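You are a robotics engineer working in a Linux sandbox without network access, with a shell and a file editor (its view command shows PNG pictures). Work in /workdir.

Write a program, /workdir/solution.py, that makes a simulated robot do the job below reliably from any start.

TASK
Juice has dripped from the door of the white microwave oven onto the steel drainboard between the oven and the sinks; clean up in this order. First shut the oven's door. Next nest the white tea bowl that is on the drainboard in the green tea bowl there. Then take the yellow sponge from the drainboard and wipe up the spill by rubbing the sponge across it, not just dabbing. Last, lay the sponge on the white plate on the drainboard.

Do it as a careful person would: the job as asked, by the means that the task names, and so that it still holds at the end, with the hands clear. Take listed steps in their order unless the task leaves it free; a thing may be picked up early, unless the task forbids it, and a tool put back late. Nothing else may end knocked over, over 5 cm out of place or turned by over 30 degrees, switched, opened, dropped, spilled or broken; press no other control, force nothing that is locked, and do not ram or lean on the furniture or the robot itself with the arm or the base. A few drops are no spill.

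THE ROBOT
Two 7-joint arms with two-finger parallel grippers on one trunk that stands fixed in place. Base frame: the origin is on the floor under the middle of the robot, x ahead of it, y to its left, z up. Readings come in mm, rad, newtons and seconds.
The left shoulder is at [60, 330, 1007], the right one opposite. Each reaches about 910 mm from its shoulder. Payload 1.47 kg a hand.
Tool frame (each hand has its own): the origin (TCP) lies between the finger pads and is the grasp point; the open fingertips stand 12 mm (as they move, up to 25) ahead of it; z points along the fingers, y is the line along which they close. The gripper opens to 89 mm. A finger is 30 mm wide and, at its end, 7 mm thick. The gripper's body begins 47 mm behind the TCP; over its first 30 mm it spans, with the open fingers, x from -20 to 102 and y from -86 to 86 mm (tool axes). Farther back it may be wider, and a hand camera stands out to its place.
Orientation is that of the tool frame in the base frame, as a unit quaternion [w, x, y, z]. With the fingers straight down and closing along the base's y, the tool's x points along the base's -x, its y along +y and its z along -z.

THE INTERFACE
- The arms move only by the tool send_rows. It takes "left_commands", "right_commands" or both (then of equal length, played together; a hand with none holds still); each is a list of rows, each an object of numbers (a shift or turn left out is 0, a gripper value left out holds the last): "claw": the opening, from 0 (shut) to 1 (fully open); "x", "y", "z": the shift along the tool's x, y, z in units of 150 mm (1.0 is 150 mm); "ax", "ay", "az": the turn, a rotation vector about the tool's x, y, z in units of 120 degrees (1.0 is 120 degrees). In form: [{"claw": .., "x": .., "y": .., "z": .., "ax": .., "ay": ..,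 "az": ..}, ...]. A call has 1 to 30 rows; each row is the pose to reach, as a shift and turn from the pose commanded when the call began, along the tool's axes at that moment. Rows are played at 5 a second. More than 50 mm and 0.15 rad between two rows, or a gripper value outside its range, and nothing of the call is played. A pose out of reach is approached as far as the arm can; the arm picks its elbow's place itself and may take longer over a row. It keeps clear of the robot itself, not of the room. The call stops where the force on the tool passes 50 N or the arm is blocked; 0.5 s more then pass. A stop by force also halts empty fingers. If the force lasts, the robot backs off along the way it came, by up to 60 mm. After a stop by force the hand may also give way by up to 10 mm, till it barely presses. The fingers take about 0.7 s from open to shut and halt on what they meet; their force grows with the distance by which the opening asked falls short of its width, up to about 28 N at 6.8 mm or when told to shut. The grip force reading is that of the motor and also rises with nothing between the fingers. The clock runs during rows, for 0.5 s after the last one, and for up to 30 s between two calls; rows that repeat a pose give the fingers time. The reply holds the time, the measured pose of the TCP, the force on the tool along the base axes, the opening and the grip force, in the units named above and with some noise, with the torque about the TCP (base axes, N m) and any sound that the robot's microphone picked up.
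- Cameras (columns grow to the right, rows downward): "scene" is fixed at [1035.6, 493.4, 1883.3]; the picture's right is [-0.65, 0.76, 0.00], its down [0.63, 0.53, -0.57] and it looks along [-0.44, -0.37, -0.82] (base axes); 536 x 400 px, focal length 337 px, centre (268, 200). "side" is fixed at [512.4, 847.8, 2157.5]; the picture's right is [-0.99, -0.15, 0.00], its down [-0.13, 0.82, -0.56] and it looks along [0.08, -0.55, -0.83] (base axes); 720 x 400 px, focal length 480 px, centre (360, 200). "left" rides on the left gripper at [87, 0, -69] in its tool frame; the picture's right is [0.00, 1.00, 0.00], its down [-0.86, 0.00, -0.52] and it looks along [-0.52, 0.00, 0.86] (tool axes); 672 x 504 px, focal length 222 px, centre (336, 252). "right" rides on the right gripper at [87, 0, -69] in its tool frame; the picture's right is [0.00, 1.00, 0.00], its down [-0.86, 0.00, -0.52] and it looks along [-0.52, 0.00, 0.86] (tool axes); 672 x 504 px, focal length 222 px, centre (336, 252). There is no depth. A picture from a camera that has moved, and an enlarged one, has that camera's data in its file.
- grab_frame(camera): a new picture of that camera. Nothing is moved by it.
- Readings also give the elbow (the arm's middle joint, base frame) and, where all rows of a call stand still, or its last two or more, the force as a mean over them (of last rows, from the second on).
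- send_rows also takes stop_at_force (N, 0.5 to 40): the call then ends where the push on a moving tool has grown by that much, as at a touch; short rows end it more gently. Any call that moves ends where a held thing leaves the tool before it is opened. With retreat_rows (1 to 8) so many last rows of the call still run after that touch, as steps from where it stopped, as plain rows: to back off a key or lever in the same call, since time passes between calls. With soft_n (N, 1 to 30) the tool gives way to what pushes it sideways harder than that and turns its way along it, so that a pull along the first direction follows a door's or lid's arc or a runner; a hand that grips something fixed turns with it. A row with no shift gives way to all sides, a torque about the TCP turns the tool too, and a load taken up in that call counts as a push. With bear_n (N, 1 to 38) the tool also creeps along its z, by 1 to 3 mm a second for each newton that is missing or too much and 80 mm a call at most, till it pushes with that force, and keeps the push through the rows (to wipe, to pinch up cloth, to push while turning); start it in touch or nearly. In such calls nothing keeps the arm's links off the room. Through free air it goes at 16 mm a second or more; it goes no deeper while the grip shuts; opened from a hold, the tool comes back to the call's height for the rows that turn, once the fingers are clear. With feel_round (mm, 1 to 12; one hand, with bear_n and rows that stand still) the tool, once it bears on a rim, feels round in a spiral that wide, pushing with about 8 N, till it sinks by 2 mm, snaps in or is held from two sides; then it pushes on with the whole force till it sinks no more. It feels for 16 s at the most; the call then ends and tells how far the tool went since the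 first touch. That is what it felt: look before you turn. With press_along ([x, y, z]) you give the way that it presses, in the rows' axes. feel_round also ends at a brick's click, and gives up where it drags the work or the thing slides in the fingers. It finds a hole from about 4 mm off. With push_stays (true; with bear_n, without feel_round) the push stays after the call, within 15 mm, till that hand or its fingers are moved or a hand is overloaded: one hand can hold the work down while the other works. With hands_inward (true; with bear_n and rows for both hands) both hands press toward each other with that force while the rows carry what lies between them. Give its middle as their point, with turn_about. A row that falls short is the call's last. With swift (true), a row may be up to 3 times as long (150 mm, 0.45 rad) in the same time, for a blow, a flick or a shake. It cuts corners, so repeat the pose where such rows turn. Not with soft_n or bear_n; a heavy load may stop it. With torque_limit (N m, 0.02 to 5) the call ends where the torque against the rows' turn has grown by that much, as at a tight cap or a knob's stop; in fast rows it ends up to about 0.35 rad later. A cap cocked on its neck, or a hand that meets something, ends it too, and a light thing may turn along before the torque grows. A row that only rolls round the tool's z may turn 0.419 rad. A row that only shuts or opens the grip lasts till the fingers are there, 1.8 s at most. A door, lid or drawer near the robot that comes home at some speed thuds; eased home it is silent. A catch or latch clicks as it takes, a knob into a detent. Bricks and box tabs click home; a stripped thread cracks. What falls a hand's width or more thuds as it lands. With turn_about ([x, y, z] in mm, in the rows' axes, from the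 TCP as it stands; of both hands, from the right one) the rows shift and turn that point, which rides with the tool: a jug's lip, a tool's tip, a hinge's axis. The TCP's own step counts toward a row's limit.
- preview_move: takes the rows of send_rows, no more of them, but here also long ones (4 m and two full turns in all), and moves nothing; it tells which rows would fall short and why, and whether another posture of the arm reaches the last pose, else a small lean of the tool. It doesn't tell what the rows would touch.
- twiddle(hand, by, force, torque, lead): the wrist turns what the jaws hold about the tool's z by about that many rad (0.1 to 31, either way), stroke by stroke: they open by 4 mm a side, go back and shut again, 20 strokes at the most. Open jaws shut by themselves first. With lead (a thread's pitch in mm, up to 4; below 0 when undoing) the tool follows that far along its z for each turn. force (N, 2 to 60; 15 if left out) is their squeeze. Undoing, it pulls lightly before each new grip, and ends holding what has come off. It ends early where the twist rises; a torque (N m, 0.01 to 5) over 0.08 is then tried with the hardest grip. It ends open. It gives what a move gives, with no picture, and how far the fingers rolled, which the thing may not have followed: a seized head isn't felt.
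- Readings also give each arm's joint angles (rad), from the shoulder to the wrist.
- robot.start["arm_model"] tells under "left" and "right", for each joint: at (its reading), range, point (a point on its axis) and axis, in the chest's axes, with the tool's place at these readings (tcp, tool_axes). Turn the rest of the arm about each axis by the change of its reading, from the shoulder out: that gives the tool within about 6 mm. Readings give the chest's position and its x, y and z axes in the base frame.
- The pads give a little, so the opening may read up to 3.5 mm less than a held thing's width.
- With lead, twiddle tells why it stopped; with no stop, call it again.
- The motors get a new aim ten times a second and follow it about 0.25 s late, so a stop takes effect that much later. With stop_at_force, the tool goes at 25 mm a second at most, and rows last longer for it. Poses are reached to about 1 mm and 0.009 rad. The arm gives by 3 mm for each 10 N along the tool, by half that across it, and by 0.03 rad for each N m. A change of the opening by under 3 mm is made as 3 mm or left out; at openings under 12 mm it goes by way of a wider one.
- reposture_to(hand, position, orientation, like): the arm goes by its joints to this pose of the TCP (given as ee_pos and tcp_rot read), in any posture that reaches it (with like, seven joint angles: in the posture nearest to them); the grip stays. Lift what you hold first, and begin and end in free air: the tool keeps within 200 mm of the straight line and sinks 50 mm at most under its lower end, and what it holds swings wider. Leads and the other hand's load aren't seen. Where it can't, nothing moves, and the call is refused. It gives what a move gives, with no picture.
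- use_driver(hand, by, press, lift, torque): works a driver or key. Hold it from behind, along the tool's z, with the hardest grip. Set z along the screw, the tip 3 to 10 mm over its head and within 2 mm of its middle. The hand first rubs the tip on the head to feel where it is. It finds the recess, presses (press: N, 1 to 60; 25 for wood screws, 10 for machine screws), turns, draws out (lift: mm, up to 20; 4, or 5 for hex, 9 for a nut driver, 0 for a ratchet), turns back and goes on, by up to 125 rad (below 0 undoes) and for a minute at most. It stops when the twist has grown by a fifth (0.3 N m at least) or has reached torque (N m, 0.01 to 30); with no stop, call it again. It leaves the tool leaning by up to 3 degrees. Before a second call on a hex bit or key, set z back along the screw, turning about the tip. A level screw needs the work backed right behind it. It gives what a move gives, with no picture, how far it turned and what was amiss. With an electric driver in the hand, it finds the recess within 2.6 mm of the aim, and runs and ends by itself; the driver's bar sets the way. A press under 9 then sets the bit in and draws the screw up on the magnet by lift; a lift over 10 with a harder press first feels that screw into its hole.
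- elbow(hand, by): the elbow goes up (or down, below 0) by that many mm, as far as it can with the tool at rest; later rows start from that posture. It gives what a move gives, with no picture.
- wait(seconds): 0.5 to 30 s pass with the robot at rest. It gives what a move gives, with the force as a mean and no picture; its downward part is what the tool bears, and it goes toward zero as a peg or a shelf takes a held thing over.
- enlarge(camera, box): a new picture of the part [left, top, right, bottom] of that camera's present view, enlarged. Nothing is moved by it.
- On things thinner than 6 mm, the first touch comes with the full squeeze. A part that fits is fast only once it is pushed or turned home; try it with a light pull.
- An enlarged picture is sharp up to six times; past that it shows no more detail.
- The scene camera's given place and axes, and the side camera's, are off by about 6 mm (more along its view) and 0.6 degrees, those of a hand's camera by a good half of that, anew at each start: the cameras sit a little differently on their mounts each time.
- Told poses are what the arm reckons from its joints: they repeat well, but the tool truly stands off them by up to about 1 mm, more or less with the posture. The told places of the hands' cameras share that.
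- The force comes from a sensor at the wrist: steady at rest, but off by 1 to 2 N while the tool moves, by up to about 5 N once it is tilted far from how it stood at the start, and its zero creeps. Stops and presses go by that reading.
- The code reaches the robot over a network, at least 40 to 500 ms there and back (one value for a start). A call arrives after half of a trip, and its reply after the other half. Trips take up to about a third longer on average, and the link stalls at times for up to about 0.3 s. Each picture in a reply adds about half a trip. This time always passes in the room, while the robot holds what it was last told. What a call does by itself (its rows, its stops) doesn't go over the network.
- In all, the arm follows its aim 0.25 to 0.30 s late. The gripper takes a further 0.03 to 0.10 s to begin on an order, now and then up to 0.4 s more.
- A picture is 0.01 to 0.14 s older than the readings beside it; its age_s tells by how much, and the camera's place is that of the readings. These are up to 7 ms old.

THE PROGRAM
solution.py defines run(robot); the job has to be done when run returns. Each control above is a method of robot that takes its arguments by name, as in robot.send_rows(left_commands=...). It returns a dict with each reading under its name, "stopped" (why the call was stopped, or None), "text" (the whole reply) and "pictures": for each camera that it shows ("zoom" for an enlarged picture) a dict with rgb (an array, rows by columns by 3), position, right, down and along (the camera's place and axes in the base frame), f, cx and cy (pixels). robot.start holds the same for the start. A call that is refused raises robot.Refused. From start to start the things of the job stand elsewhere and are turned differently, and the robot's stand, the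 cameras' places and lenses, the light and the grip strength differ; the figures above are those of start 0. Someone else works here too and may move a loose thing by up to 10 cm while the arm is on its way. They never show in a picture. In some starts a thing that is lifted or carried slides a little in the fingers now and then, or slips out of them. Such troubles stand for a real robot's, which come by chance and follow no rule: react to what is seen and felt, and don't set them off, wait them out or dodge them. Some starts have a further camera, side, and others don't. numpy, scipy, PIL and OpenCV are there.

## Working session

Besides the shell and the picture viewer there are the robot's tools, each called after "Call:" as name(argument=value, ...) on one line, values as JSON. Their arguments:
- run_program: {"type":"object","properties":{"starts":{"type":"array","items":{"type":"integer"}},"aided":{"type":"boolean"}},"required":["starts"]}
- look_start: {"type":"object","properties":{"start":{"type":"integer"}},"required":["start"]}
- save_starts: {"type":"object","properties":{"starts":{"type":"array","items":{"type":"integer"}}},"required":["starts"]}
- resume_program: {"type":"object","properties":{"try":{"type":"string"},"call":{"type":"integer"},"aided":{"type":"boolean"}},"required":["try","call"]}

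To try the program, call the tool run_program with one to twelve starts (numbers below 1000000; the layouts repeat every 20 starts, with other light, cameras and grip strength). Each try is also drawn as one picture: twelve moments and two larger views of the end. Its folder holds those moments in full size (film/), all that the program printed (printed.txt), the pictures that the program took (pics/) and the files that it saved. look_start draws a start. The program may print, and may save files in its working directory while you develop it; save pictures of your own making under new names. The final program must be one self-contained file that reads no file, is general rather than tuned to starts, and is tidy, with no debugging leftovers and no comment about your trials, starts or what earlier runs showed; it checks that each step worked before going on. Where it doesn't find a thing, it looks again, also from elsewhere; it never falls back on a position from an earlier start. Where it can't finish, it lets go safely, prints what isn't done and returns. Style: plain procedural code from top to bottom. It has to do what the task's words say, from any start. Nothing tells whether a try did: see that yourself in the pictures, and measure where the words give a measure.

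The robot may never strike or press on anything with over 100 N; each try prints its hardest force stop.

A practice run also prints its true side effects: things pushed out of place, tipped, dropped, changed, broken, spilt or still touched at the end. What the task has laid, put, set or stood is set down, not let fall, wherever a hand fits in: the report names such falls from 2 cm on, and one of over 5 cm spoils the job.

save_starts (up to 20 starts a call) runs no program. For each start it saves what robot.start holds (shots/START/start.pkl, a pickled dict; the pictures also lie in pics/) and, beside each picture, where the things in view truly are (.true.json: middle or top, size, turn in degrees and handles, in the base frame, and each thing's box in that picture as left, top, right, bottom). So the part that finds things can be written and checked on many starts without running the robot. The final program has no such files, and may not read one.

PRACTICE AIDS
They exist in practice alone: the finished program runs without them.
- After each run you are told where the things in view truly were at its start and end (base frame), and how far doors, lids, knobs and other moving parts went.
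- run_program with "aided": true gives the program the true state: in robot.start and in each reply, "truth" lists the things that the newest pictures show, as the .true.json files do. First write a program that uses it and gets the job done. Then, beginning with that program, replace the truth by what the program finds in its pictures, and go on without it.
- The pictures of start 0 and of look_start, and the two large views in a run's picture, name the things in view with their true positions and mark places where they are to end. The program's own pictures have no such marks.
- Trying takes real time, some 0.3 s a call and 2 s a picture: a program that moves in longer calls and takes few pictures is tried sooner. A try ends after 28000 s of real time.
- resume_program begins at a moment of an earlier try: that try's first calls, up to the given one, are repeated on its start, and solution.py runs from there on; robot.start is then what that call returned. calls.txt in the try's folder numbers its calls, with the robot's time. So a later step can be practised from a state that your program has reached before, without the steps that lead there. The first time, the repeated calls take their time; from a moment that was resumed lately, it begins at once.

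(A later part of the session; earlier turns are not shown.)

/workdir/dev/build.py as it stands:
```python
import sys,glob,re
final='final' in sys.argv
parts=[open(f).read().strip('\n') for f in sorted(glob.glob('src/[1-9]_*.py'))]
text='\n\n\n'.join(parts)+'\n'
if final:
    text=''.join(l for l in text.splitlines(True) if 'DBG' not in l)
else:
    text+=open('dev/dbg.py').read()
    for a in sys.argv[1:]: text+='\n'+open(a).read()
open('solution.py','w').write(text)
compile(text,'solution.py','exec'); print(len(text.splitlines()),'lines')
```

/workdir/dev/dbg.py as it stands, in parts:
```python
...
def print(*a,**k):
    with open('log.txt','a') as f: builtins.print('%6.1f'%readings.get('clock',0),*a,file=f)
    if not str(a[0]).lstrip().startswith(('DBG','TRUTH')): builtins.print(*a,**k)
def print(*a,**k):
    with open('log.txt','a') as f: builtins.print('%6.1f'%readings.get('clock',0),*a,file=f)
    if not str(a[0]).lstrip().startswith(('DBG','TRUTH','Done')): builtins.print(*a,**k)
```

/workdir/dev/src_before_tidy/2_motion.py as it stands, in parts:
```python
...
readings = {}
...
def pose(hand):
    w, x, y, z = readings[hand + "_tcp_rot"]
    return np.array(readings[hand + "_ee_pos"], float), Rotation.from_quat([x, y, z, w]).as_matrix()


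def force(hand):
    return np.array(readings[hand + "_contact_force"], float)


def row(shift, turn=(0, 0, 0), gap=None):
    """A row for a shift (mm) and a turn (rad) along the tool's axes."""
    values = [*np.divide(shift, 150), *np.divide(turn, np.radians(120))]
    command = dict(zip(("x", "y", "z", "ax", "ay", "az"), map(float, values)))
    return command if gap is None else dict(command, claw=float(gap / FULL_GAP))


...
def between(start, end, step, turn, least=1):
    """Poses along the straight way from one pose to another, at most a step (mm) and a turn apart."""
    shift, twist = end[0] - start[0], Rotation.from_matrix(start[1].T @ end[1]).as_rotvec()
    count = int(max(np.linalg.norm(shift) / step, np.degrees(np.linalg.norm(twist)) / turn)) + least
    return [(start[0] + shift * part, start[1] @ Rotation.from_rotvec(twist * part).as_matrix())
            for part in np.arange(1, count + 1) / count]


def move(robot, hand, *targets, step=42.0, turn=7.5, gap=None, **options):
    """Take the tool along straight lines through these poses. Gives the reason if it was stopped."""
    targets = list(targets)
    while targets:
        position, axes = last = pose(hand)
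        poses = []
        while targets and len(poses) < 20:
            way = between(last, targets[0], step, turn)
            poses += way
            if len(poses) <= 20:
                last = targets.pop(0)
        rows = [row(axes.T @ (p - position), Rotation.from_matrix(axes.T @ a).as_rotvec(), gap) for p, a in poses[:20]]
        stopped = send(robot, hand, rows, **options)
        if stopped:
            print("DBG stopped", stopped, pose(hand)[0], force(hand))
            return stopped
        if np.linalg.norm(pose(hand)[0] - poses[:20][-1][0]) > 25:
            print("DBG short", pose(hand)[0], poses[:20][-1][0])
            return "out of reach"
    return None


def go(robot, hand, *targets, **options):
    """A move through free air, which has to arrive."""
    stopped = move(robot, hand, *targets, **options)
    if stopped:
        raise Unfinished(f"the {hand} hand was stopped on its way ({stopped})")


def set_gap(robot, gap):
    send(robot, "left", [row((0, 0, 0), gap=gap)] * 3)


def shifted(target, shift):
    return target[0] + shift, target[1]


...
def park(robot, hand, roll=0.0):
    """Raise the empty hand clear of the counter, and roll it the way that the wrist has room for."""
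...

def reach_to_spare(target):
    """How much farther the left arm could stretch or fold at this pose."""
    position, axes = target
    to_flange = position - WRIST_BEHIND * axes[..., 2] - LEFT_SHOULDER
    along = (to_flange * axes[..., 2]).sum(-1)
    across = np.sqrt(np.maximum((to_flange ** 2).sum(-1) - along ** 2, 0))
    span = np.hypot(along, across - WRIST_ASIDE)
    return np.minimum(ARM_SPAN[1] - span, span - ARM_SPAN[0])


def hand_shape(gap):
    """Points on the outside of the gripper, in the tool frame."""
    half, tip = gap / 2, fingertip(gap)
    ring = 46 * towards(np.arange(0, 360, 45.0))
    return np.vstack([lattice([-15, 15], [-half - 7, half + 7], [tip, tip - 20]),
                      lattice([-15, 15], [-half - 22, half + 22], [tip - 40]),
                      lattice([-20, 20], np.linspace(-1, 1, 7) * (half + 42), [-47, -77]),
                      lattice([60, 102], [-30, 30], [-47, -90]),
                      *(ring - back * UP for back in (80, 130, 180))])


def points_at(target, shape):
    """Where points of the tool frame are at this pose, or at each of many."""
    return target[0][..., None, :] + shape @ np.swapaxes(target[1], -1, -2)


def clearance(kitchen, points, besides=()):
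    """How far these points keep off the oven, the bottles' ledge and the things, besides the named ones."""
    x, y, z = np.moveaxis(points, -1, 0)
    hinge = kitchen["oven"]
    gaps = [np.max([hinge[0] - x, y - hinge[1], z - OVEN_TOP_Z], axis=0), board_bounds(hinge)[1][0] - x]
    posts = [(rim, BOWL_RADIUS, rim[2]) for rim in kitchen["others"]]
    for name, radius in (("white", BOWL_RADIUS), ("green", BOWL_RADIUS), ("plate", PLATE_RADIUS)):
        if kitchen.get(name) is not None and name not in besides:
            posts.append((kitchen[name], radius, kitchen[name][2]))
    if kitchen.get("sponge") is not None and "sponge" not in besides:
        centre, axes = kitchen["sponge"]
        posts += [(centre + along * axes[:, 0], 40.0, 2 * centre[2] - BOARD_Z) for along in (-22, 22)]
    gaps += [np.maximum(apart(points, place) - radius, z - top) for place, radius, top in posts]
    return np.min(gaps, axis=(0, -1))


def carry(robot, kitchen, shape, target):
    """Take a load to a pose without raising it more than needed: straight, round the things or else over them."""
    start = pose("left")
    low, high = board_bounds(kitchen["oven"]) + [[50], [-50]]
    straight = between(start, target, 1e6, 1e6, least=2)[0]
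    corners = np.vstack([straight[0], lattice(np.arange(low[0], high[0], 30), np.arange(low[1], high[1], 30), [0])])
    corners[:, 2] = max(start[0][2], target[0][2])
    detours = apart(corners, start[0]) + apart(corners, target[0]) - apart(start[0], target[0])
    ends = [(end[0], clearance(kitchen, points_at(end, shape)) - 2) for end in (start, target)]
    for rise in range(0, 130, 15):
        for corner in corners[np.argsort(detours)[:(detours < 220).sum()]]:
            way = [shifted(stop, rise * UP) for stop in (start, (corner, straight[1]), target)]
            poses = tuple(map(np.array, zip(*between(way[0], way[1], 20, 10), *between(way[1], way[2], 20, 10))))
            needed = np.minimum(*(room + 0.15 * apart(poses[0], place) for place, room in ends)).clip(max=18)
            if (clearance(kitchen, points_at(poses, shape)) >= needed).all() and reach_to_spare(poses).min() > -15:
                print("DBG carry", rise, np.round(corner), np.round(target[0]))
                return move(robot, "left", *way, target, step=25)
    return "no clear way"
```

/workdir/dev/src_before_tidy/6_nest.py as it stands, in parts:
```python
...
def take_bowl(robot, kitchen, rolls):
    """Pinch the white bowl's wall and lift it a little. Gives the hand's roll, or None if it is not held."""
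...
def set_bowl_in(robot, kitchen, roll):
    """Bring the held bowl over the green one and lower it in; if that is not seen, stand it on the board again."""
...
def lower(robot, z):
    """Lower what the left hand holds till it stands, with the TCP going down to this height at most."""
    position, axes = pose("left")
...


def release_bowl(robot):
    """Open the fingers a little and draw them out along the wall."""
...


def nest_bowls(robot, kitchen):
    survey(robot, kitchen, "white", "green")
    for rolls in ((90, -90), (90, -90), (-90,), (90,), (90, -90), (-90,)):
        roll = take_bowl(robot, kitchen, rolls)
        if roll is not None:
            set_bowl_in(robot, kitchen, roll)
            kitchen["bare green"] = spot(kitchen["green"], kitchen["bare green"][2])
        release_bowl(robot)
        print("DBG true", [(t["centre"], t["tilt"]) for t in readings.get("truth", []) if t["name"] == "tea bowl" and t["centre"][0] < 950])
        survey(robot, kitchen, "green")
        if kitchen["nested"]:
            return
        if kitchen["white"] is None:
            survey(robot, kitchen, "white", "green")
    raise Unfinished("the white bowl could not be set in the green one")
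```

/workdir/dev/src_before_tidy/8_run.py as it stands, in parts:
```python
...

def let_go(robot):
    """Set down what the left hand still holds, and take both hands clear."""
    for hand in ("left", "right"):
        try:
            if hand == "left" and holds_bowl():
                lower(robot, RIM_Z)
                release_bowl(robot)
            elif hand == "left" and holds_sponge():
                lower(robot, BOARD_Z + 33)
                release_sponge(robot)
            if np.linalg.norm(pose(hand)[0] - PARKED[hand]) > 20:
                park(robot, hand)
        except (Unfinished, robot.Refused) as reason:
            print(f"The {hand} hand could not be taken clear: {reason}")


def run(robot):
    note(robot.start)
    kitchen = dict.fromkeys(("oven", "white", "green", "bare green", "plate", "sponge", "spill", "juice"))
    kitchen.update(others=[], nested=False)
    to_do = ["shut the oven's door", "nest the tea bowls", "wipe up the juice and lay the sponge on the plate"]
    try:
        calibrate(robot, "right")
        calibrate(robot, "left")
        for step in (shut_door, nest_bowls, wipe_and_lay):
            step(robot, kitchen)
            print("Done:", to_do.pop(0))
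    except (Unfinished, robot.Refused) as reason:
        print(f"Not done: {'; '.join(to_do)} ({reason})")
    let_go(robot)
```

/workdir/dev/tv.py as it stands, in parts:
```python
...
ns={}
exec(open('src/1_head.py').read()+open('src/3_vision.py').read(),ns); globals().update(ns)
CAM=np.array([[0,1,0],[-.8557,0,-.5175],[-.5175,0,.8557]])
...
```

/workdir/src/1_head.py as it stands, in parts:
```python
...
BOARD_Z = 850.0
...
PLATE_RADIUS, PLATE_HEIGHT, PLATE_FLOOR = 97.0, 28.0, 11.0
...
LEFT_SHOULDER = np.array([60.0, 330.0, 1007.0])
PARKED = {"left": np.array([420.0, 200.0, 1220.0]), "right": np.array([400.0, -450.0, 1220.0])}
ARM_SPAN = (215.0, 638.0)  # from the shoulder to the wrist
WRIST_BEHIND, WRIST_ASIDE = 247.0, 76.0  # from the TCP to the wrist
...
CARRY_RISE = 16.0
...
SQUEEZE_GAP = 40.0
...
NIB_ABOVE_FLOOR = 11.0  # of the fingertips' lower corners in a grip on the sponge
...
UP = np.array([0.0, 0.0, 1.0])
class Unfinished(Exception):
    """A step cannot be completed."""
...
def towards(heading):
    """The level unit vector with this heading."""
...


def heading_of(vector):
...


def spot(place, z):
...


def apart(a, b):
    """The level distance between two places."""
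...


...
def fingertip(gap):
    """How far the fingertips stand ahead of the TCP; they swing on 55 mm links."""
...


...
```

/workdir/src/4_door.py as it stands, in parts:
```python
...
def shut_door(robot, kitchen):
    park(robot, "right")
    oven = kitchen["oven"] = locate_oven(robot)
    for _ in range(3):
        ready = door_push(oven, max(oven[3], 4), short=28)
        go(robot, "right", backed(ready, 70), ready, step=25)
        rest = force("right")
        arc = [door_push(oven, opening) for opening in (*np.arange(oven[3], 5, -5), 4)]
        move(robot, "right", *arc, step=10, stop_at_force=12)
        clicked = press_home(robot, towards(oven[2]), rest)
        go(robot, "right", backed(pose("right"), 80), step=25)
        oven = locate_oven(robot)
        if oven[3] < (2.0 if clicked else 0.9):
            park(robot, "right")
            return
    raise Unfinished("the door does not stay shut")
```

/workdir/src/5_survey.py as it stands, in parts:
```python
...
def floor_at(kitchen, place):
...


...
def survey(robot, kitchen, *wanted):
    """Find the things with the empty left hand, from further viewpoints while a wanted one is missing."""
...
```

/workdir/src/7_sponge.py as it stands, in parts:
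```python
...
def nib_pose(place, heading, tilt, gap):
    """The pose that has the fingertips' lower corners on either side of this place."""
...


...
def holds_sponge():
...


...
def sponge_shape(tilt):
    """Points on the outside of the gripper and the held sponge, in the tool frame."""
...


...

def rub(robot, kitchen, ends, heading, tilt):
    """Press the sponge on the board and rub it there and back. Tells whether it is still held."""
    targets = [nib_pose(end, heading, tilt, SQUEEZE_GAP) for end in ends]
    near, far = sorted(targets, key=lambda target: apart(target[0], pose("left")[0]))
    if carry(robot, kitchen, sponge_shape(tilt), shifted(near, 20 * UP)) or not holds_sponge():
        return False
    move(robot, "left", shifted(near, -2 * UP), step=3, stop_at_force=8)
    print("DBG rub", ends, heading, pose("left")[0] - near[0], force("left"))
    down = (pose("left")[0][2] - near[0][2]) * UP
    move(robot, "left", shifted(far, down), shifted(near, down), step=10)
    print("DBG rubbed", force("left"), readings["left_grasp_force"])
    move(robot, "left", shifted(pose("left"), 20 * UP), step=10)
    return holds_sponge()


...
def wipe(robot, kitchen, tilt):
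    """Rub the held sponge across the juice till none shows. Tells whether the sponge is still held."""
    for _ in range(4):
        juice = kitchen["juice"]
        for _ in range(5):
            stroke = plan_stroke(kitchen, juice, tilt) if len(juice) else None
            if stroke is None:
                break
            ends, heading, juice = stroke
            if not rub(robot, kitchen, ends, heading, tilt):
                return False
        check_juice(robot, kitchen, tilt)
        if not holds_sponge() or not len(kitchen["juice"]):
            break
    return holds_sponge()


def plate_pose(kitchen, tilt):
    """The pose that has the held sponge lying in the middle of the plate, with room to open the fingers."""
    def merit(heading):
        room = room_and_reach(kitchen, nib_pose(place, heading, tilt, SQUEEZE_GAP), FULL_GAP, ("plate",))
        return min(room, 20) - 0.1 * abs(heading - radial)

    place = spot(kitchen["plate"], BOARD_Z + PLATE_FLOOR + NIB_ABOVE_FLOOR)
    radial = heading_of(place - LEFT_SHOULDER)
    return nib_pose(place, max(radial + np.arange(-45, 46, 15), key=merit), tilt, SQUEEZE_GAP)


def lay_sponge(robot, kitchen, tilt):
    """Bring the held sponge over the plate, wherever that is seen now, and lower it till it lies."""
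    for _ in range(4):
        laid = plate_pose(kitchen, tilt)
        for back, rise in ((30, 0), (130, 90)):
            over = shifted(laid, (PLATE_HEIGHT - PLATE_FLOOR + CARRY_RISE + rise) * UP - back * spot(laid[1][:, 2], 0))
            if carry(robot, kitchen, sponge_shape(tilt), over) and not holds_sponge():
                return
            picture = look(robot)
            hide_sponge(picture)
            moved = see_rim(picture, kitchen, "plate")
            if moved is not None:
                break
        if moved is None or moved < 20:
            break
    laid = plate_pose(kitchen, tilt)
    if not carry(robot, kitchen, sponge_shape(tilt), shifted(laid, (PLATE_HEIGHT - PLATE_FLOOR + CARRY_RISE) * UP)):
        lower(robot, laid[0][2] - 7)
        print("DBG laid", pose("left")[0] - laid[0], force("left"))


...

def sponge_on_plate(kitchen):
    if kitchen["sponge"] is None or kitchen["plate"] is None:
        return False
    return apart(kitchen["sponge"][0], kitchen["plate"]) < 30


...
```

```bash
cd /workdir && python3 - <<'E'
def sub(f,a,b):
    t=open(f).read(); assert t.count(a)==1,(f,a,t.count(a)); open(f,'w').write(t.replace(a,b))
f='src/2_motion.py'
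sub(f,'''    targets = list(targets)
    while targets:
        position, axes = last = pose(hand)
        poses = []
        while targets and len(poses) < 20:
            way = between(last, targets[0], step, turn)
            poses += way
            if len(poses) <= 20:
                last = targets.pop(0)
        rows = [row(axes.T @ (p - position), Rotation.from_matrix(axes.T @ a).as_rotvec(), gap) for p, a in poses[:20]]
''','''    poses = along(pose(hand), targets, step, turn)
    if hand == "left":
        poses = [within_reach(target) for target in poses]
    while poses:
        position, axes = pose(hand)
        poses = along((position, axes), poses, step, turn)
        batch, poses = poses[:20], poses[20:]
        rows = [row(axes.T @ (p - position), Rotation.from_matrix(axes.T @ a).as_rotvec(), gap) for p, a in batch]
''')
sub(f,'''        if np.linalg.norm(pose(hand)[0] - poses[:20][-1][0]) > 25:
            print("DBG short", pose(hand)[0], poses[:20][-1][0])
''','''        if "short by" in readings["text"]: print("DBG fell short", [l for l in readings["text"].splitlines() if "short by" in l])
        if np.linalg.norm(pose(hand)[0] - batch[-1][0]) > 25:
            print("DBG short", pose(hand)[0], batch[-1][0])
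''')
sub(f,'''def move(robot, hand, *targets''','''def along(start, targets, step, turn):
    """Poses along the straight ways from a pose through each of the targets."""
    poses = [start]
    for target in targets:
        poses += between(poses[-1], target, step, turn)
    return poses[1:]


def move(robot, hand, *targets''')
sub(f,'''    along = (to_flange * axes[..., 2]).sum(-1)
    across = np.sqrt(np.maximum((to_flange ** 2).sum(-1) - along ** 2, 0))
    span = np.hypot(along, across - WRIST_ASIDE)
    return np.minimum(ARM_SPAN[1] - span, span - ARM_SPAN[0])
''','''    ahead = (to_flange * axes[..., 2]).sum(-1)
    across = np.sqrt(np.maximum((to_flange ** 2).sum(-1) - ahead ** 2, 0))
    span = np.hypot(ahead, across - WRIST_ASIDE)
    return np.minimum(ARM_SPAN[1] - span, span - ARM_SPAN[0])


def within_reach(target):
    """The left hand's pose, drawn in toward the shoulder if the arm cannot stretch that far."""
    inward = -towards(heading_of(target[0] - LEFT_SHOULDER))
    drawn_in = (shifted(target, distance * inward) for distance in range(0, 80, 2))
    return next((candidate for candidate in drawn_in if reach_to_spare(candidate) > -REACH_MARGIN), target)
''')
sub(f,'''        posts += [(centre + along * axes[:, 0], 40.0, 2 * centre[2] - BOARD_Z) for along in (-22, 22)]''',
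'''        posts += [(centre + offset * axes[:, 0], 40.0, 2 * centre[2] - BOARD_Z) for offset in (-22, 22)]''')
sub(f,'''    for rise in range(0, 130, 15):
''','''    least_reach = min(0, reach_to_spare(start) - 3, reach_to_spare(target) - 3)
    for rise in range(0, 130, 15):
''')
sub(f,'''            poses = tuple(map(np.array, zip(*between(way[0], way[1], 20, 10), *between(way[1], way[2], 20, 10))))
''','''            way[0] = within_reach(way[0])
            poses = tuple(map(np.array, zip(*along(way[0], way[1:], 20, 10))))
''')
sub(f,'''            if (clearance(kitchen, points_at(poses, shape)) >= needed).all() and reach_to_spare(poses).min() > -15:
''','''            clear = clearance(kitchen, points_at(poses, shape)) >= needed
            if clear.all() and reach_to_spare(poses).min() > least_reach:
''')
E
sed -n '/^def carry/,$p' src/2_motion.py
```

```text
def carry(robot, kitchen, shape, target):
    """Take a load to a pose without raising it more than needed: straight, round the things or else over them."""
    start = pose("left")
    low, high = board_bounds(kitchen["oven"]) + [[50], [-50]]
    straight = between(start, target, 1e6, 1e6, least=2)[0]
    corners = np.vstack([straight[0], lattice(np.arange(low[0], high[0], 30), np.arange(low[1], high[1], 30), [0])])
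    corners[:, 2] = max(start[0][2], target[0][2])
    detours = apart(corners, start[0]) + apart(corners, target[0]) - apart(start[0], target[0])
    ends = [(end[0], clearance(kitchen, points_at(end, shape)) - 2) for end in (start, target)]
    least_reach = min(0, reach_to_spare(start) - 3, reach_to_spare(target) - 3)
    for rise in range(0, 130, 15):
        for corner in corners[np.argsort(detours)[:(detours < 220).sum()]]:
            way = [shifted(stop, rise * UP) for stop in (start, (corner, straight[1]), target)]
            way[0] = within_reach(way[0])
            poses = tuple(map(np.array, zip(*along(way[0], way[1:], 20, 10))))
            needed = np.minimum(*(room + 0.15 * apart(poses[0], place) for place, room in ends)).clip(max=18)
            clear = clearance(kitchen, points_at(poses, shape)) >= needed
            if clear.all() and reach_to_spare(poses).min() > least_reach:
                print("DBG carry", rise, np.round(corner), np.round(target[0]))
                return move(robot, "left", *way, target, step=25)
    return "no clear way"
```

```bash
cd /workdir && python3 - <<'E'
import re
def sub(f,a,b):
    t=open(f).read(); assert t.count(a)==1,(f,a,t.count(a)); open(f,'w').write(t.replace(a,b))
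f='src/2_motion.py'
t=open(f).read()
a=t.index('def reach_to_spare'); b=t.index('def hand_shape')
t=t[:a]+'''def arm_span(target):
    """The distance from the left shoulder to the wrist at this pose, or at each of many."""
    position, axes = target
    to_flange = position - WRIST_BEHIND * axes[..., 2] - LEFT_SHOULDER
    ahead = (to_flange * axes[..., 2]).sum(-1)
    across = np.sqrt(np.maximum((to_flange ** 2).sum(-1) - ahead ** 2, 0))
    return np.hypot(ahead, across - WRIST_ASIDE)


def reach_to_spare(target):
    """How much farther the left arm could stretch or fold with ease."""
    span = arm_span(target)
    return np.minimum(EASY_SPAN[1] - span, span - EASY_SPAN[0])


def within_reach(target):
    """The left hand's pose, drawn in toward the shoulder if the arm cannot stretch that far."""
    position, axes = target
    outward = (position - LEFT_SHOULDER) * [1, 1, 0] / apart(position, LEFT_SHOULDER)[..., None]
    for _ in range(4):
        position = position - outward * np.maximum(arm_span((position, axes)) - LONGEST_SPAN, 0)[..., None]
    return position, axes


'''+t[b:]
open(f,'w').write(t)
sub(f,'''    least_reach = min(0, reach_to_spare(start) - 3, reach_to_spare(target) - 3)
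''','')
sub(f,'''            way = [shifted(stop, rise * UP) for stop in (start, (corner, straight[1]), target)]
            way[0] = within_reach(way[0])
            poses = tuple(map(np.array, zip(*along(way[0], way[1:], 20, 10))))
''','''            way = [shifted(stop, rise * UP) for stop in (start, (corner, straight[1]), target)] + [target]
            poses = within_reach(tuple(map(np.array, zip(*along(start, way, 20, 10)))))
''')
sub(f,'''            clear = clearance(kitchen, points_at(poses, shape)) >= needed
            if clear.all() and reach_to_spare(poses).min() > least_reach:
''','''            if (clearance(kitchen, points_at(poses, shape)) >= needed).all() and reach_to_spare(poses).min() > -15:
''')
sub(f,'return move(robot, "left", *way, target, step=25)','return move(robot, "left", *way, step=25)')
sub('src/1_head.py','ARM_SPAN = (215.0, 638.0)  # from the shoulder to the wrist','EASY_SPAN, LONGEST_SPAN = (215.0, 638.0), 643.0  # from the shoulder to the wrist')

f='src/7_sponge.py'
sub(f,'''    """Press the sponge on the board and rub it there and back. Tells whether it is still held."""''','''    """Press the sponge on the board and rub it there and back."""''')
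sub(f,'''shifted(near, 20 * UP)) or not holds_sponge():
        return False
''','''shifted(near, 20 * UP)) or not holds_sponge():
        return
''')
sub(f,'''    move(robot, "left", shifted(pose("left"), 20 * UP), step=10)
    return holds_sponge()
''','''    move(robot, "left", shifted(pose("left"), 20 * UP), step=10)
''')
sub(f,'''            if not rub(robot, kitchen, ends, heading, tilt):
                return False
''','''            rub(robot, kitchen, ends, heading, tilt)
            if not holds_sponge():
                return False
''')
sub(f,'''def lay_sponge(robot, kitchen, tilt):
    """Bring the held sponge over the plate, wherever that is seen now, and lower it till it lies."""
    for _ in range(4):
        laid = plate_pose(kitchen, tilt)
        for back, rise in ((30, 0), (130, 90)):
            over = shifted(laid, (PLATE_HEIGHT - PLATE_FLOOR + CARRY_RISE + rise) * UP - back * spot(laid[1][:, 2], 0))
            if carry(robot, kitchen, sponge_shape(tilt), over) and not holds_sponge():
''','''def bring_to_plate(robot, kitchen, tilt):
    """Bring the held sponge over the plate, wherever that is seen now."""
    for _ in range(4):
        over = over_plate(kitchen, tilt)
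        for back, rise in ((30, 0), (130, 90)):
            view = shifted(over, rise * UP - back * spot(over[1][:, 2], 0))
            if carry(robot, kitchen, sponge_shape(tilt), view) and not holds_sponge():
''')
t=open(f).read()
a=t.index('    laid = plate_pose(kitchen, tilt)\n    if not carry'); b=t.index('def sponge_on_plate')
t=t[:a]+'''    carry(robot, kitchen, sponge_shape(tilt), over_plate(kitchen, tilt))


def release_sponge(robot, kitchen):
    """Lower the sponge till it lies, if it is held, and let go of it."""
    if holds_sponge():
        position, axes = pose("left")
        nib = position + axes @ [-15, 0, fingertip(SQUEEZE_GAP)]
        lower(robot, position[2] - nib[2] + floor_at(kitchen, nib) + NIB_ABOVE_FLOOR - 7)
        print("DBG laid", pose("left")[0] - position + nib, force("left"))
    set_gap(robot, max(80, readings["left_finger_gap"]))
    go(robot, "left", shifted(pose("left"), 45 * UP), step=15)


'''+t[b:]
open(f,'w').write(t)
sub(f,'''def plate_pose(kitchen, tilt):
    """The pose that has the held sponge lying in the middle of the plate, with room to open the fingers."""''','''def over_plate(kitchen, tilt):
    """The pose that has the held sponge over the middle of the plate, with room below to open the fingers."""''')
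sub(f,'''    return nib_pose(place, max(radial + np.arange(-45, 46, 15), key=merit), tilt, SQUEEZE_GAP)
''','''    laid = nib_pose(place, max(radial + np.arange(-45, 46, 15), key=merit), tilt, SQUEEZE_GAP)
    return shifted(laid, (PLATE_HEIGHT - PLATE_FLOOR + CARRY_RISE) * UP)
''')
sub(f,'''            lay_sponge(robot, kitchen, tilt)
        release_sponge(robot)
''','''            bring_to_plate(robot, kitchen, tilt)
        release_sponge(robot, kitchen)
''')

f='src/6_nest.py'
t=open(f).read()
a=t.index('def nest_bowls')
t=t[:a]+'''def bowls_nested(robot, kitchen):
    """Look the board over. Tells whether the bowls are nested; if they are not, both have been found."""
    survey(robot, kitchen, "green")
    if not kitchen["nested"] and kitchen["white"] is None:
        survey(robot, kitchen, "white", "green")
    return kitchen["nested"]


def nest_bowls(robot, kitchen):
    hand_rolls = [(90, -90), (90, -90), (-90,), (90,), (90, -90), (-90,)]
    while not bowls_nested(robot, kitchen):
        if not hand_rolls:
            raise Unfinished("the white bowl could not be set in the green one")
        roll = take_bowl(robot, kitchen, hand_rolls.pop(0))
        if roll is not None:
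            set_bowl_in(robot, kitchen, roll)
            kitchen["bare green"] = spot(kitchen["green"], kitchen["bare green"][2])
        release_bowl(robot)
        print("DBG true", [(t["centre"], t["tilt"]) for t in readings.get("truth", []) if t["name"] == "tea bowl" and t["centre"][0] < 950])
'''
open(f,'w').write(t)

f='src/8_run.py'
sub(f,'def let_go(robot):','def let_go(robot, kitchen):')
sub(f,'''                lower(robot, BOARD_Z + 33)
                release_sponge(robot)
''','''                release_sponge(robot, kitchen)
''')
sub(f,'''def run(robot):''','''def attempt(robot, kitchen, step):
    """Do a step; if it breaks off, take the hands clear and begin it once more."""
    try:
        step(robot, kitchen)
    except (Unfinished, robot.Refused) as reason:
        print(f"Beginning the step again: {reason}")
        let_go(robot, kitchen)
        step(robot, kitchen)


def run(robot):''')
sub(f,'''            step(robot, kitchen)
            print("Done:"''','''            attempt(robot, kitchen, step)
            print("Done:"''')
sub(f,'''    let_go(robot)''','''    let_go(robot, kitchen)''')
E
sed -n '/^def over_plate/,$p' src/7_sponge.py; cat src/8_run.py; python3 dev/build.py
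```

```text
def over_plate(kitchen, tilt):
    """The pose that has the held sponge over the middle of the plate, with room below to open the fingers."""
    def merit(heading):
        room = room_and_reach(kitchen, nib_pose(place, heading, tilt, SQUEEZE_GAP), FULL_GAP, ("plate",))
        return min(room, 20) - 0.1 * abs(heading - radial)

    place = spot(kitchen["plate"], BOARD_Z + PLATE_FLOOR + NIB_ABOVE_FLOOR)
    radial = heading_of(place - LEFT_SHOULDER)
    laid = nib_pose(place, max(radial + np.arange(-45, 46, 15), key=merit), tilt, SQUEEZE_GAP)
    return shifted(laid, (PLATE_HEIGHT - PLATE_FLOOR + CARRY_RISE) * UP)


def bring_to_plate(robot, kitchen, tilt):
    """Bring the held sponge over the plate, wherever that is seen now."""
    for _ in range(4):
        over = over_plate(kitchen, tilt)
        for back, rise in ((30, 0), (130, 90)):
            view = shifted(over, rise * UP - back * spot(over[1][:, 2], 0))
            if carry(robot, kitchen, sponge_shape(tilt), view) and not holds_sponge():
                return
            picture = look(robot)
            hide_sponge(picture)
            moved = see_rim(picture, kitchen, "plate")
            if moved is not None:
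                break
        if moved is None or moved < 20:
            break
    carry(robot, kitchen, sponge_shape(tilt), over_plate(kitchen, tilt))


def release_sponge(robot, kitchen):
    """Lower the sponge till it lies, if it is held, and let go of it."""
    if holds_sponge():
        position, axes = pose("left")
        nib = position + axes @ [-15, 0, fingertip(SQUEEZE_GAP)]
        lower(robot, position[2] - nib[2] + floor_at(kitchen, nib) + NIB_ABOVE_FLOOR - 7)
        print("DBG laid", pose("left")[0] - position + nib, force("left"))
    set_gap(robot, max(80, readings["left_finger_gap"]))
    go(robot, "left", shifted(pose("left"), 45 * UP), step=15)


def sponge_on_plate(kitchen):
    if kitchen["sponge"] is None or kitchen["plate"] is None:
        return False
    return apart(kitchen["sponge"][0], kitchen["plate"]) < 30


def wipe_and_lay(robot, kitchen):
    if any(kitchen[name] is None for name in ("sponge", "plate", "spill")):
        survey(robot, kitchen, "sponge", "plate", "spill")
    for _ in range(8):
        tilt = take_sponge(robot, kitchen)
        if tilt is not None and wipe(robot, kitchen, tilt):
            bring_to_plate(robot, kitchen, tilt)
        release_sponge(robot, kitchen)
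        survey(robot, kitchen, "sponge", "plate")
        if sponge_on_plate(kitchen) and not len(kitchen["juice"]):
            return
    raise Unfinished("the sponge could not be brought to the juice and then to the plate")
# ---------------------------------------------------------------- the job

def let_go(robot, kitchen):
    """Set down what the left hand still holds, and take both hands clear."""
    for hand in ("left", "right"):
        try:
            if hand == "left" and holds_bowl():
                lower(robot, RIM_Z)
                release_bowl(robot)
            elif hand == "left" and holds_sponge():
                release_sponge(robot, kitchen)
            if np.linalg.norm(pose(hand)[0] - PARKED[hand]) > 20:
                park(robot, hand)
        except (Unfinished, robot.Refused) as reason:
            print(f"The {hand} hand could not be taken clear: {reason}")


def attempt(robot, kitchen, step):
    """Do a step; if it breaks off, take the hands clear and begin it once more."""
    try:
        step(robot, kitchen)
    except (Unfinished, robot.Refused) as reason:
        print(f"Beginning the step again: {reason}")
        let_go(robot, kitchen)
        step(robot, kitchen)


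def run(robot):
    note(robot.start)
    kitchen = dict.fromkeys(("oven", "white", "green", "bare green", "plate", "sponge", "spill", "juice"))
    kitchen.update(others=[], nested=False)
    to_do = ["shut the oven's door", "nest the tea bowls", "wipe up the juice and lay the sponge on the plate"]
    try:
        calibrate(robot, "right")
        calibrate(robot, "left")
        for step in (shut_door, nest_bowls, wipe_and_lay):
            attempt(robot, kitchen, step)
            print("Done:", to_do.pop(0))
    except (Unfinished, robot.Refused) as reason:
        print(f"Not done: {'; '.join(to_do)} ({reason})")
    let_go(robot, kitchen)
1302 lines
```

```bash
cd /workdir && python3 - <<'E'
def sub(f,a,b):
    t=open(f).read(); assert t.count(a)==1,(f,a,t.count(a)); open(f,'w').write(t.replace(a,b))
f='src/4_door.py'
sub(f,'''    for _ in range(3):
        ready =''','''    clicked, pushes = False, 0
    while oven[3] > (2.0 if clicked else 0.9):
        if pushes == 3:
            raise Unfinished("the door does not stay shut")
        pushes += 1
        ready =''')
sub(f,'''        if oven[3] < (2.0 if clicked else 0.9):
            park(robot, "right")
            return
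    raise Unfinished("the door does not stay shut")''','''    park(robot, "right")''')
E
cat dev/fault.py; cat dev/sl.sh; python3 dev/build.py
```

```text
import zlib
class Faulty:
    """Drops the load once at a random row (development only)."""
    def __init__(s,robot):
        s.r=robot; s.start=robot.start; s.Refused=robot.Refused
        s.rng=np.random.default_rng(zlib.crc32(np.ascontiguousarray(robot.start['pictures']['left']['rgb']).tobytes()))
        s.bowl=FAULT_BOWL and s.rng.uniform(0,1); s.sponge=FAULT_SPONGE and s.rng.integers(0,FAULT_SPONGE)+1
    def __getattr__(s,k): return getattr(s.r,k)
    def drop(s,rows,k,kw,wide,claw,what):
        s.r.send_rows(left_commands=rows[:k],**kw)
        s.r.send_rows(left_commands=[{'claw':wide/89}]*2)
        r=dict(s.r.send_rows(left_commands=[{'claw':claw/89}]*3)); r['stopped']='the held thing left the tool'
        print('DBG FAULT',what,np.round(r['left_ee_pos']),r['left_finger_gap'],r['left_grasp_force'],[l for l in r['text'].split('\n') if 'heard' in l],[(t['centre'],t.get('tilt'),t.get('top_z')) for t in r.get('truth',[]) if t['name']==what and t['centre'][0]<950])
        return r
    def send_rows(s,**kw):
        rows=kw.get('left_commands')
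        if rows and 'claw' not in rows[0]:
            rest={k:v for k,v in kw.items() if k!='left_commands'}
            p,R=pose('left'); end=p+R@np.array([rows[-1][k] for k in 'xyz'])*150
            if s.bowl and holds_bowl() and end[2]>960:
                k=max(1,int(np.ceil(s.bowl*len(rows)))); s.bowl=0
                return s.drop(rows,k,rest,16,0,'tea bowl')
            if s.sponge and holds_sponge() and not rest and min(p[2],end[2])>895:
                if s.sponge<=len(rows):
                    k=int(s.sponge); s.sponge=0
                    return s.drop(rows,k,rest,80,40,'sponge')
                s.sponge-=len(rows)
        return s.r.send_rows(**kw)
FAULT_BOWL,FAULT_SPONGE=True,62
_run,_nest=run,nest_bowls
def nest_bowls(robot,kitchen):
    try: _nest(robot,kitchen)
    except Unfinished as e: print('NEST FAILED',e)
def run(robot): _run(Faulty(robot))
#!/bin/bash
# summary of logs: dev/sl.sh 013
for d in runs/$1_start*; do l=$d/log.txt
echo "$(basename $d) surveys $(grep -c 'DBG survey' $l) notseen $(grep -c 'not seen' $l) rubs $(grep -c 'DBG rubbed' $l) juice $(grep 'DBG juice' $l | awk '{printf "%s/%s ",$4,$5}') stops: $(grep 'DBG stopped' $l | grep -v 'changed by as much' | cut -c1-150 | tr '\n' '|') $(grep 'DBG true' $l | cut -c17-60 | tr '\n' '|')"
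done
1303 lines
```

Call:
run_program(starts=[110,130,78,89], aided=true)

```text
start 110: the program ran to its end; ended at 182 s after 96 calls; force stops 0; side effects: none; picture: runs/019_start110/film.png
truly, at the start (base frame, mm): microwave door middle [650.0, -303.0, 946.0], turned to 30.0 degrees (shut 0.0, open 100.0); tea bowl middle [593.0, 137.0, 877.0], turned -148.0 degrees; tea bowl middle [757.0, 213.0, 877.0], turned -85.0 degrees; sponge middle [880.0, 370.0, 868.0]; plate middle [618.0, 433.0, 864.0], turned -30.0 degrees; microwave power dial middle [710.0, -548.0, 999.0], turned to 180.0 degrees (shut 0.0, open 180.0); microwave timer dial middle [710.0, -548.0, 902.0], turned to 0.0 degrees (shut 0.0, open 300.0)
truly, at the end (base frame, mm): microwave door middle [738.0, -319.0, 946.0], turned to 0.0 degrees (shut 0.0, open 100.0); tea bowl middle [756.0, 213.0, 891.0], turned -136.0 degrees; tea bowl middle [757.0, 213.0, 877.0], turned -86.0 degrees; sponge middle [618.0, 434.0, 877.0]; plate middle [618.0, 433.0, 864.0], turned -30.0 degrees; microwave power dial middle [710.0, -548.0, 999.0], turned to 180.0 degrees (shut 0.0, open 180.0)
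truly, parts that move: microwave door turns from 0 (shut) to 100 (open) degrees: 30 at the start, 0 to 30 on the way, 0 at the end; microwave power dial turns from 0 (shut) to 180 (open) degrees: 180 at the start, 180 to 180 on the way, 180 at the end; microwave timer dial turns from 0 (shut) to 300 (open) degrees: 0 at the start, 0 to 0 on the way, 0 at the end; microwave turntable turns from 0 (shut) to 90 (open) degrees: 0 at the start, 0 to 0 on the way, 0 at the end; samovar switch turns from 0 (shut) to 90 (open) degrees: 0 at the start, 0 to 0 on the way, 0 at the end; samovar tap key turns from 0 (shut) to 90 (open) degrees: 0 at the start, 0 to 0 on the way, 0 at the end; glasswasher start button slides from 0 (shut) to 2 (open) mm: -0 at the start, -0 to -0 on the way, -0 at the end; glasswasher program dial turns from 0 (shut) to 240 (open) degrees: 0 at the start, 0 to 0 on the way, 0 at the end

start 130: the program ran to its end; ended at 180 s after 96 calls; force stops 0; side effects: none; picture: runs/019_start130/film.png
truly, at the start (base frame, mm): microwave door middle [650.0, -303.0, 946.0], turned to 30.0 degrees (shut 0.0, open 100.0); tea bowl middle [593.0, 137.0, 877.0], turned -148.0 degrees; tea bowl middle [757.0, 213.0, 877.0], turned -85.0 degrees; sponge middle [880.0, 370.0, 868.0]; plate middle [618.0, 433.0, 864.0], turned -30.0 degrees; microwave power dial middle [710.0, -549.0, 999.0], turned to 180.0 degrees (shut 0.0, open 180.0); microwave timer dial middle [710.0, -549.0, 902.0], turned to 0.0 degrees (shut 0.0, open 300.0)
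truly, at the end (base frame, mm): microwave door middle [738.0, -319.0, 946.0], turned to -0.0 degrees (shut 0.0, open 100.0); tea bowl middle [755.0, 213.0, 892.0], turned -139.0 degrees; tea bowl middle [757.0, 213.0, 877.0], turned -85.0 degrees; sponge middle [619.0, 432.0, 877.0]; plate middle [618.0, 433.0, 864.0], turned -30.0 degrees; microwave power dial middle [710.0, -549.0, 999.0], turned to 180.0 degrees (shut 0.0, open 180.0)
truly, parts that move: microwave door turns from 0 (shut) to 100 (open) degrees: 30 at the start, 0 to 30 on the way, -0 at the end; microwave power dial turns from 0 (shut) to 180 (open) degrees: 180 at the start, 180 to 180 on the way, 180 at the end; microwave timer dial turns from 0 (shut) to 300 (open) degrees: 0 at the start, 0 to 0 on the way, 0 at the end; microwave turntable turns from 0 (shut) to 90 (open) degrees: 0 at the start, 0 to 0 on the way, 0 at the end; samovar switch turns from 0 (shut) to 90 (open) degrees: 0 at the start, 0 to 0 on the way, 0 at the end; samovar tap key turns from 0 (shut) to 90 (open) degrees: 0 at the start, 0 to 0 on the way, 0 at the end; glasswasher start button slides from 0 (shut) to 2 (open) mm: -0 at the start, -0 to -0 on the way, -0 at the end; glasswasher program dial turns from 0 (shut) to 240 (open) degrees: 0 at the start, 0 to 0 on the way, 0 at the end

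start 78: the program ran to its end; ended at 235 s after 106 calls; force stops 0; side effects: none; picture: runs/019_start78/film.png
truly, at the start (base frame, mm): microwave door middle [650.0, -303.0, 946.0], turned to 30.0 degrees (shut 0.0, open 100.0); tea bowl middle [562.0, 20.0, 877.0], turned 164.0 degrees; tea bowl middle [728.0, 160.0, 877.0], turned 4.0 degrees; sponge middle [880.0, 370.0, 868.0]; plate middle [700.0, 368.0, 864.0], turned 77.0 degrees
truly, at the end (base frame, mm): microwave door middle [738.0, -319.0, 946.0], turned to -0.0 degrees (shut 0.0, open 100.0); tea bowl middle [727.0, 159.0, 889.0], turned -177.0 degrees; tea bowl middle [728.0, 160.0, 877.0], turned 4.0 degrees; sponge middle [701.0, 366.0, 877.0]; plate middle [700.0, 368.0, 864.0], turned 77.0 degrees; microwave power dial middle [710.0, -549.0, 999.0], turned to 180.0 degrees (shut 0.0, open 180.0)
truly, parts that move: microwave door turns from 0 (shut) to 100 (open) degrees: 30 at the start, 0 to 30 on the way, -0 at the end; microwave power dial turns from 0 (shut) to 180 (open) degrees: 180 at the start, 180 to 180 on the way, 180 at the end; microwave timer dial turns from 0 (shut) to 300 (open) degrees: 0 at the start, 0 to 0 on the way, 0 at the end; microwave turntable turns from 0 (shut) to 90 (open) degrees: 0 at the start, 0 to 0 on the way, 0 at the end; samovar switch turns from 0 (shut) to 90 (open) degrees: 0 at the start, 0 to 0 on the way, 0 at the end; samovar tap key turns from 0 (shut) to 90 (open) degrees: 0 at the start, 0 to 0 on the way, 0 at the end; glasswasher start button slides from 0 (shut) to 2 (open) mm: -0 at the start, -0 to -0 on the way, -0 at the end; glasswasher program dial turns from 0 (shut) to 240 (open) degrees: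 0 at the start, 0 to 0 on the way, 0 at the end

start 89: the program ran to its end; ended at 190 s after 99 calls; force stops 0; side effects: none; picture: runs/019_start89/film.png
truly, at the start (base frame, mm): microwave door middle [650.0, -303.0, 946.0], turned to 30.0 degrees (shut 0.0, open 100.0); tea bowl middle [537.0, 171.0, 877.0], turned -94.0 degrees; tea bowl middle [714.0, 188.0, 877.0], turned -23.0 degrees; sponge middle [880.0, 370.0, 868.0]; plate middle [603.0, 409.0, 864.0], turned -82.0 degrees; microwave power dial middle [710.0, -549.0, 999.0], turned to 180.0 degrees (shut 0.0, open 180.0); microwave timer dial middle [710.0, -549.0, 902.0], turned to 0.0 degrees (shut 0.0, open 300.0)
truly, at the end (base frame, mm): microwave door middle [738.0, -319.0, 946.0], turned to -0.0 degrees (shut 0.0, open 100.0); tea bowl middle [713.0, 188.0, 889.0], turned -95.0 degrees; tea bowl middle [714.0, 188.0, 877.0], turned -23.0 degrees; sponge middle [604.0, 408.0, 877.0]; plate middle [603.0, 409.0, 864.0], turned -82.0 degrees; microwave power dial middle [710.0, -549.0, 999.0], turned to 180.0 degrees (shut 0.0, open 180.0)
truly, parts that move: microwave door turns from 0 (shut) to 100 (open) degrees: 30 at the start, 0 to 30 on the way, -0 at the end; microwave power dial turns from 0 (shut) to 180 (open) degrees: 180 at the start, 180 to 180 on the way, 180 at the end; microwave timer dial turns from 0 (shut) to 300 (open) degrees: 0 at the start, 0 to 0 on the way, 0 at the end; microwave turntable turns from 0 (shut) to 90 (open) degrees: 0 at the start, 0 to 0 on the way, 0 at the end; samovar switch turns from 0 (shut) to 90 (open) degrees: 0 at the start, 0 to 0 on the way, 0 at the end; samovar tap key turns from 0 (shut) to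 90 (open) degrees: 0 at the start, 0 to 0 on the way, 0 at the end; glasswasher start button slides from 0 (shut) to 2 (open) mm: -0 at the start, -0 to -0 on the way, -0 at the end; glasswasher program dial turns from 0 (shut) to 240 (open) degrees: 0 at the start, 0 to 0 on the way, 0 at the end
```

```bash
cd /workdir && for d in runs/019*; do echo == $d; grep -E "carry|short|laid|rub|stopped|Done|Not|Beginning|true" $d/log.txt | cut -c1-200; done
```

```text
== runs/019_start110
  45.7 Done: shut the oven's door
  75.2 DBG carry 0 [548. 177. 928.] [559. 199. 928.]
  87.9 DBG true [([756.0, 213.0, 891.0], 1), ([757.0, 213.0, 877.0], 0)]
  94.5 Done: nest the tea bowls
 121.0 DBG carry 15 [901. 189. 905.] [780.  60. 905.]
 128.0 DBG rub [[652.6 -31.5 857. ]
 135.9 DBG rubbed [-2.2 -1.5  5.5] 7.2
 137.2 DBG carry 0 [772.  70. 905.] [764.  77. 905.]
 141.9 DBG rub [[714.6 -35.2 857. ]
 148.6 DBG rubbed [-0.8 -2.4  5.9] 7.6
 149.9 DBG carry 0 [729.  74. 905.] [693.  68. 905.]
 154.1 DBG rub [[663.6  -2.3 857. ]
 158.0 DBG rubbed [-1.4 -2.7  6.4] 7.5
 159.2 DBG carry 0 [635.  78. 915.] [578.  87. 915.]
 161.5 DBG carry 15 [587. 259. 933.] [595. 430. 933.]
 166.0 DBG carry 0 [604. 432. 933.] [614. 434. 933.]
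 170.7 DBG stopped stopped in row 11 (left hand): the force on the tool changed by as much as was asked; the commanded pose now lies on the row's line, as far along as the tool got [614.6 433.2 902.6]
 170.7 DBG laid [618.4 433.9 874.7] [0.3 0.1 1.4]
 179.3 Done: wipe up the juice and lay the sponge on the plate
== runs/019_start130
  46.3 Done: shut the oven's door
  76.3 DBG carry 0 [549. 176. 928.] [562. 198. 926.]
  88.9 DBG true [([755.0, 213.0, 892.0], 4), ([757.0, 213.0, 877.0], 0)]
  95.5 Done: nest the tea bowls
 121.6 DBG carry 15 [902. 189. 905.] [781.  58. 905.]
 128.6 DBG rub [[651.9 -34.5 857. ]
 136.5 DBG rubbed [-2.  -0.8  6.1] 7.7
 137.7 DBG carry 0 [777.  46. 905.] [772.  30. 905.]
 142.0 DBG rub [[735.5 -52.1 857. ]
 146.2 DBG rubbed [-0.5 -2.   5.2] 7.6
 147.6 DBG carry 0 [732.  47. 905.] [693.  63. 905.]
 151.8 DBG rub [[663.1  -6.9 857. ]
 155.7 DBG rubbed [-0.8 -1.3  5.9] 7.7
 157.1 DBG carry 0 [637.  74. 915.] [581.  84. 915.]
 159.3 DBG carry 15 [588. 255. 933.] [595. 427. 933.]
 163.9 DBG carry 0 [606. 430. 934.] [616. 431. 933.]
 168.4 DBG stopped stopped in row 10 (left hand): the force on the tool changed by as much as was asked; the commanded pose now lies on the row's line, as far along as the tool got [615.9 431.5 902.3]
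 168.4 DBG laid [619.7 432.2 874.4] [0.5 0.4 1. ]
 176.8 Done: wipe up the juice and lay the sponge on the plate
== runs/019_start78
  58.2 Done: shut the oven's door
  95.0 DBG carry 0 [527.  74. 928.] [544.  99. 928.]
 112.1 DBG true [([727.0, 159.0, 889.0], 0), ([728.0, 160.0, 877.0], 0)]
 120.1 Done: nest the tea bowls
 151.7 DBG carry 60 [871.  97. 905.] [746.  30. 905.]
 161.7 DBG rub [[655.9 -36.4 857. ]
 168.7 DBG rubbed [-1.7 -1.3  6.3] 7.6
 170.3 DBG carry 0 [747.  39. 905.] [748.  45. 905.]
 176.4 DBG rub [[758.7 -51.1 857. ]
 181.4 DBG rubbed [ 0.8 -2.4  7.4] 7.8
 183.0 DBG carry 0 [691.  37. 905.] [688.  45. 905.]
 188.3 DBG rub [[666.8  -7.9 857. ]
 191.7 DBG rubbed [-0.9 -1.8  7.6] 7.8
 193.3 DBG carry 0 [635.  64. 915.] [582.  83. 915.]
 195.9 DBG carry 0 [574.  50. 915.] [567.  18. 915.]
 199.1 DBG carry 0 [574.  51. 974.] [582.  83. 974.]
 202.4 DBG carry 0 [602. 110. 974.] [623. 136. 974.]
 205.4 DBG carry 0 [595.  77. 975.] [567.  18. 974.]
 209.3 DBG carry 0 [661. 307. 974.] [676. 365. 933.]
 214.8 DBG carry 0 [687. 366. 933.] [697. 366. 933.]
 220.5 DBG stopped stopped in row 10 (left hand): the force on the tool changed by as much as was asked; the commanded pose now lies on the row's line, as far along as the tool got [696.9 365.8 904.3]
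 220.5 DBG laid [700.8 366.1 876.4] [0.  0.3 1.8]
 230.9 Done: wipe up the juice and lay the sponge on the plate
== runs/019_start89
  48.0 Done: shut the oven's door
  79.0 DBG carry 0 [499. 184. 929.] [518. 182. 928.]
  92.5 DBG true [([713.0, 188.0, 889.0], 0), ([714.0, 188.0, 877.0], 0)]
  99.5 Done: nest the tea bowls
 127.2 DBG carry 0 [869. 188. 905.] [780.  54. 905.]
 133.8 DBG rub [[652.1 -36.8 857. ]
 141.8 DBG rubbed [-1.3 -0.5  6.2] 7.8
 143.1 DBG carry 0 [769.  56. 905.] [757.  54. 905.]
 148.2 DBG rub [[740.2 -51.3 857. ]
 154.2 DBG rubbed [ 0.7 -2.1  6.2] 7.7
 155.4 DBG carry 0 [719.  38. 905.] [689.  54. 905.]
 159.7 DBG rub [[663.1  -7.9 857. ]
 163.4 DBG rubbed [-0.1 -2.4  6.3] 7.5
 164.7 DBG carry 0 [634.  68. 915.] [580.  82. 915.]
 167.0 DBG carry 0 [600. 108. 915.] [621. 134. 915.]
 169.4 DBG carry 15 [539. 188. 933.] [580. 403. 933.]
 173.8 DBG carry 0 [590. 405. 934.] [600. 407. 933.]
 178.3 DBG stopped stopped in row 10 (left hand): the force on the tool changed by as much as was asked; the commanded pose now lies on the row's line, as far along as the tool got [600.5 406.1 903.5]
 178.3 DBG laid [604.4 406.7 875.6] [ 1.2 -0.1  0.7]
 186.9 Done: wipe up the juice and lay the sponge on the plate
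```

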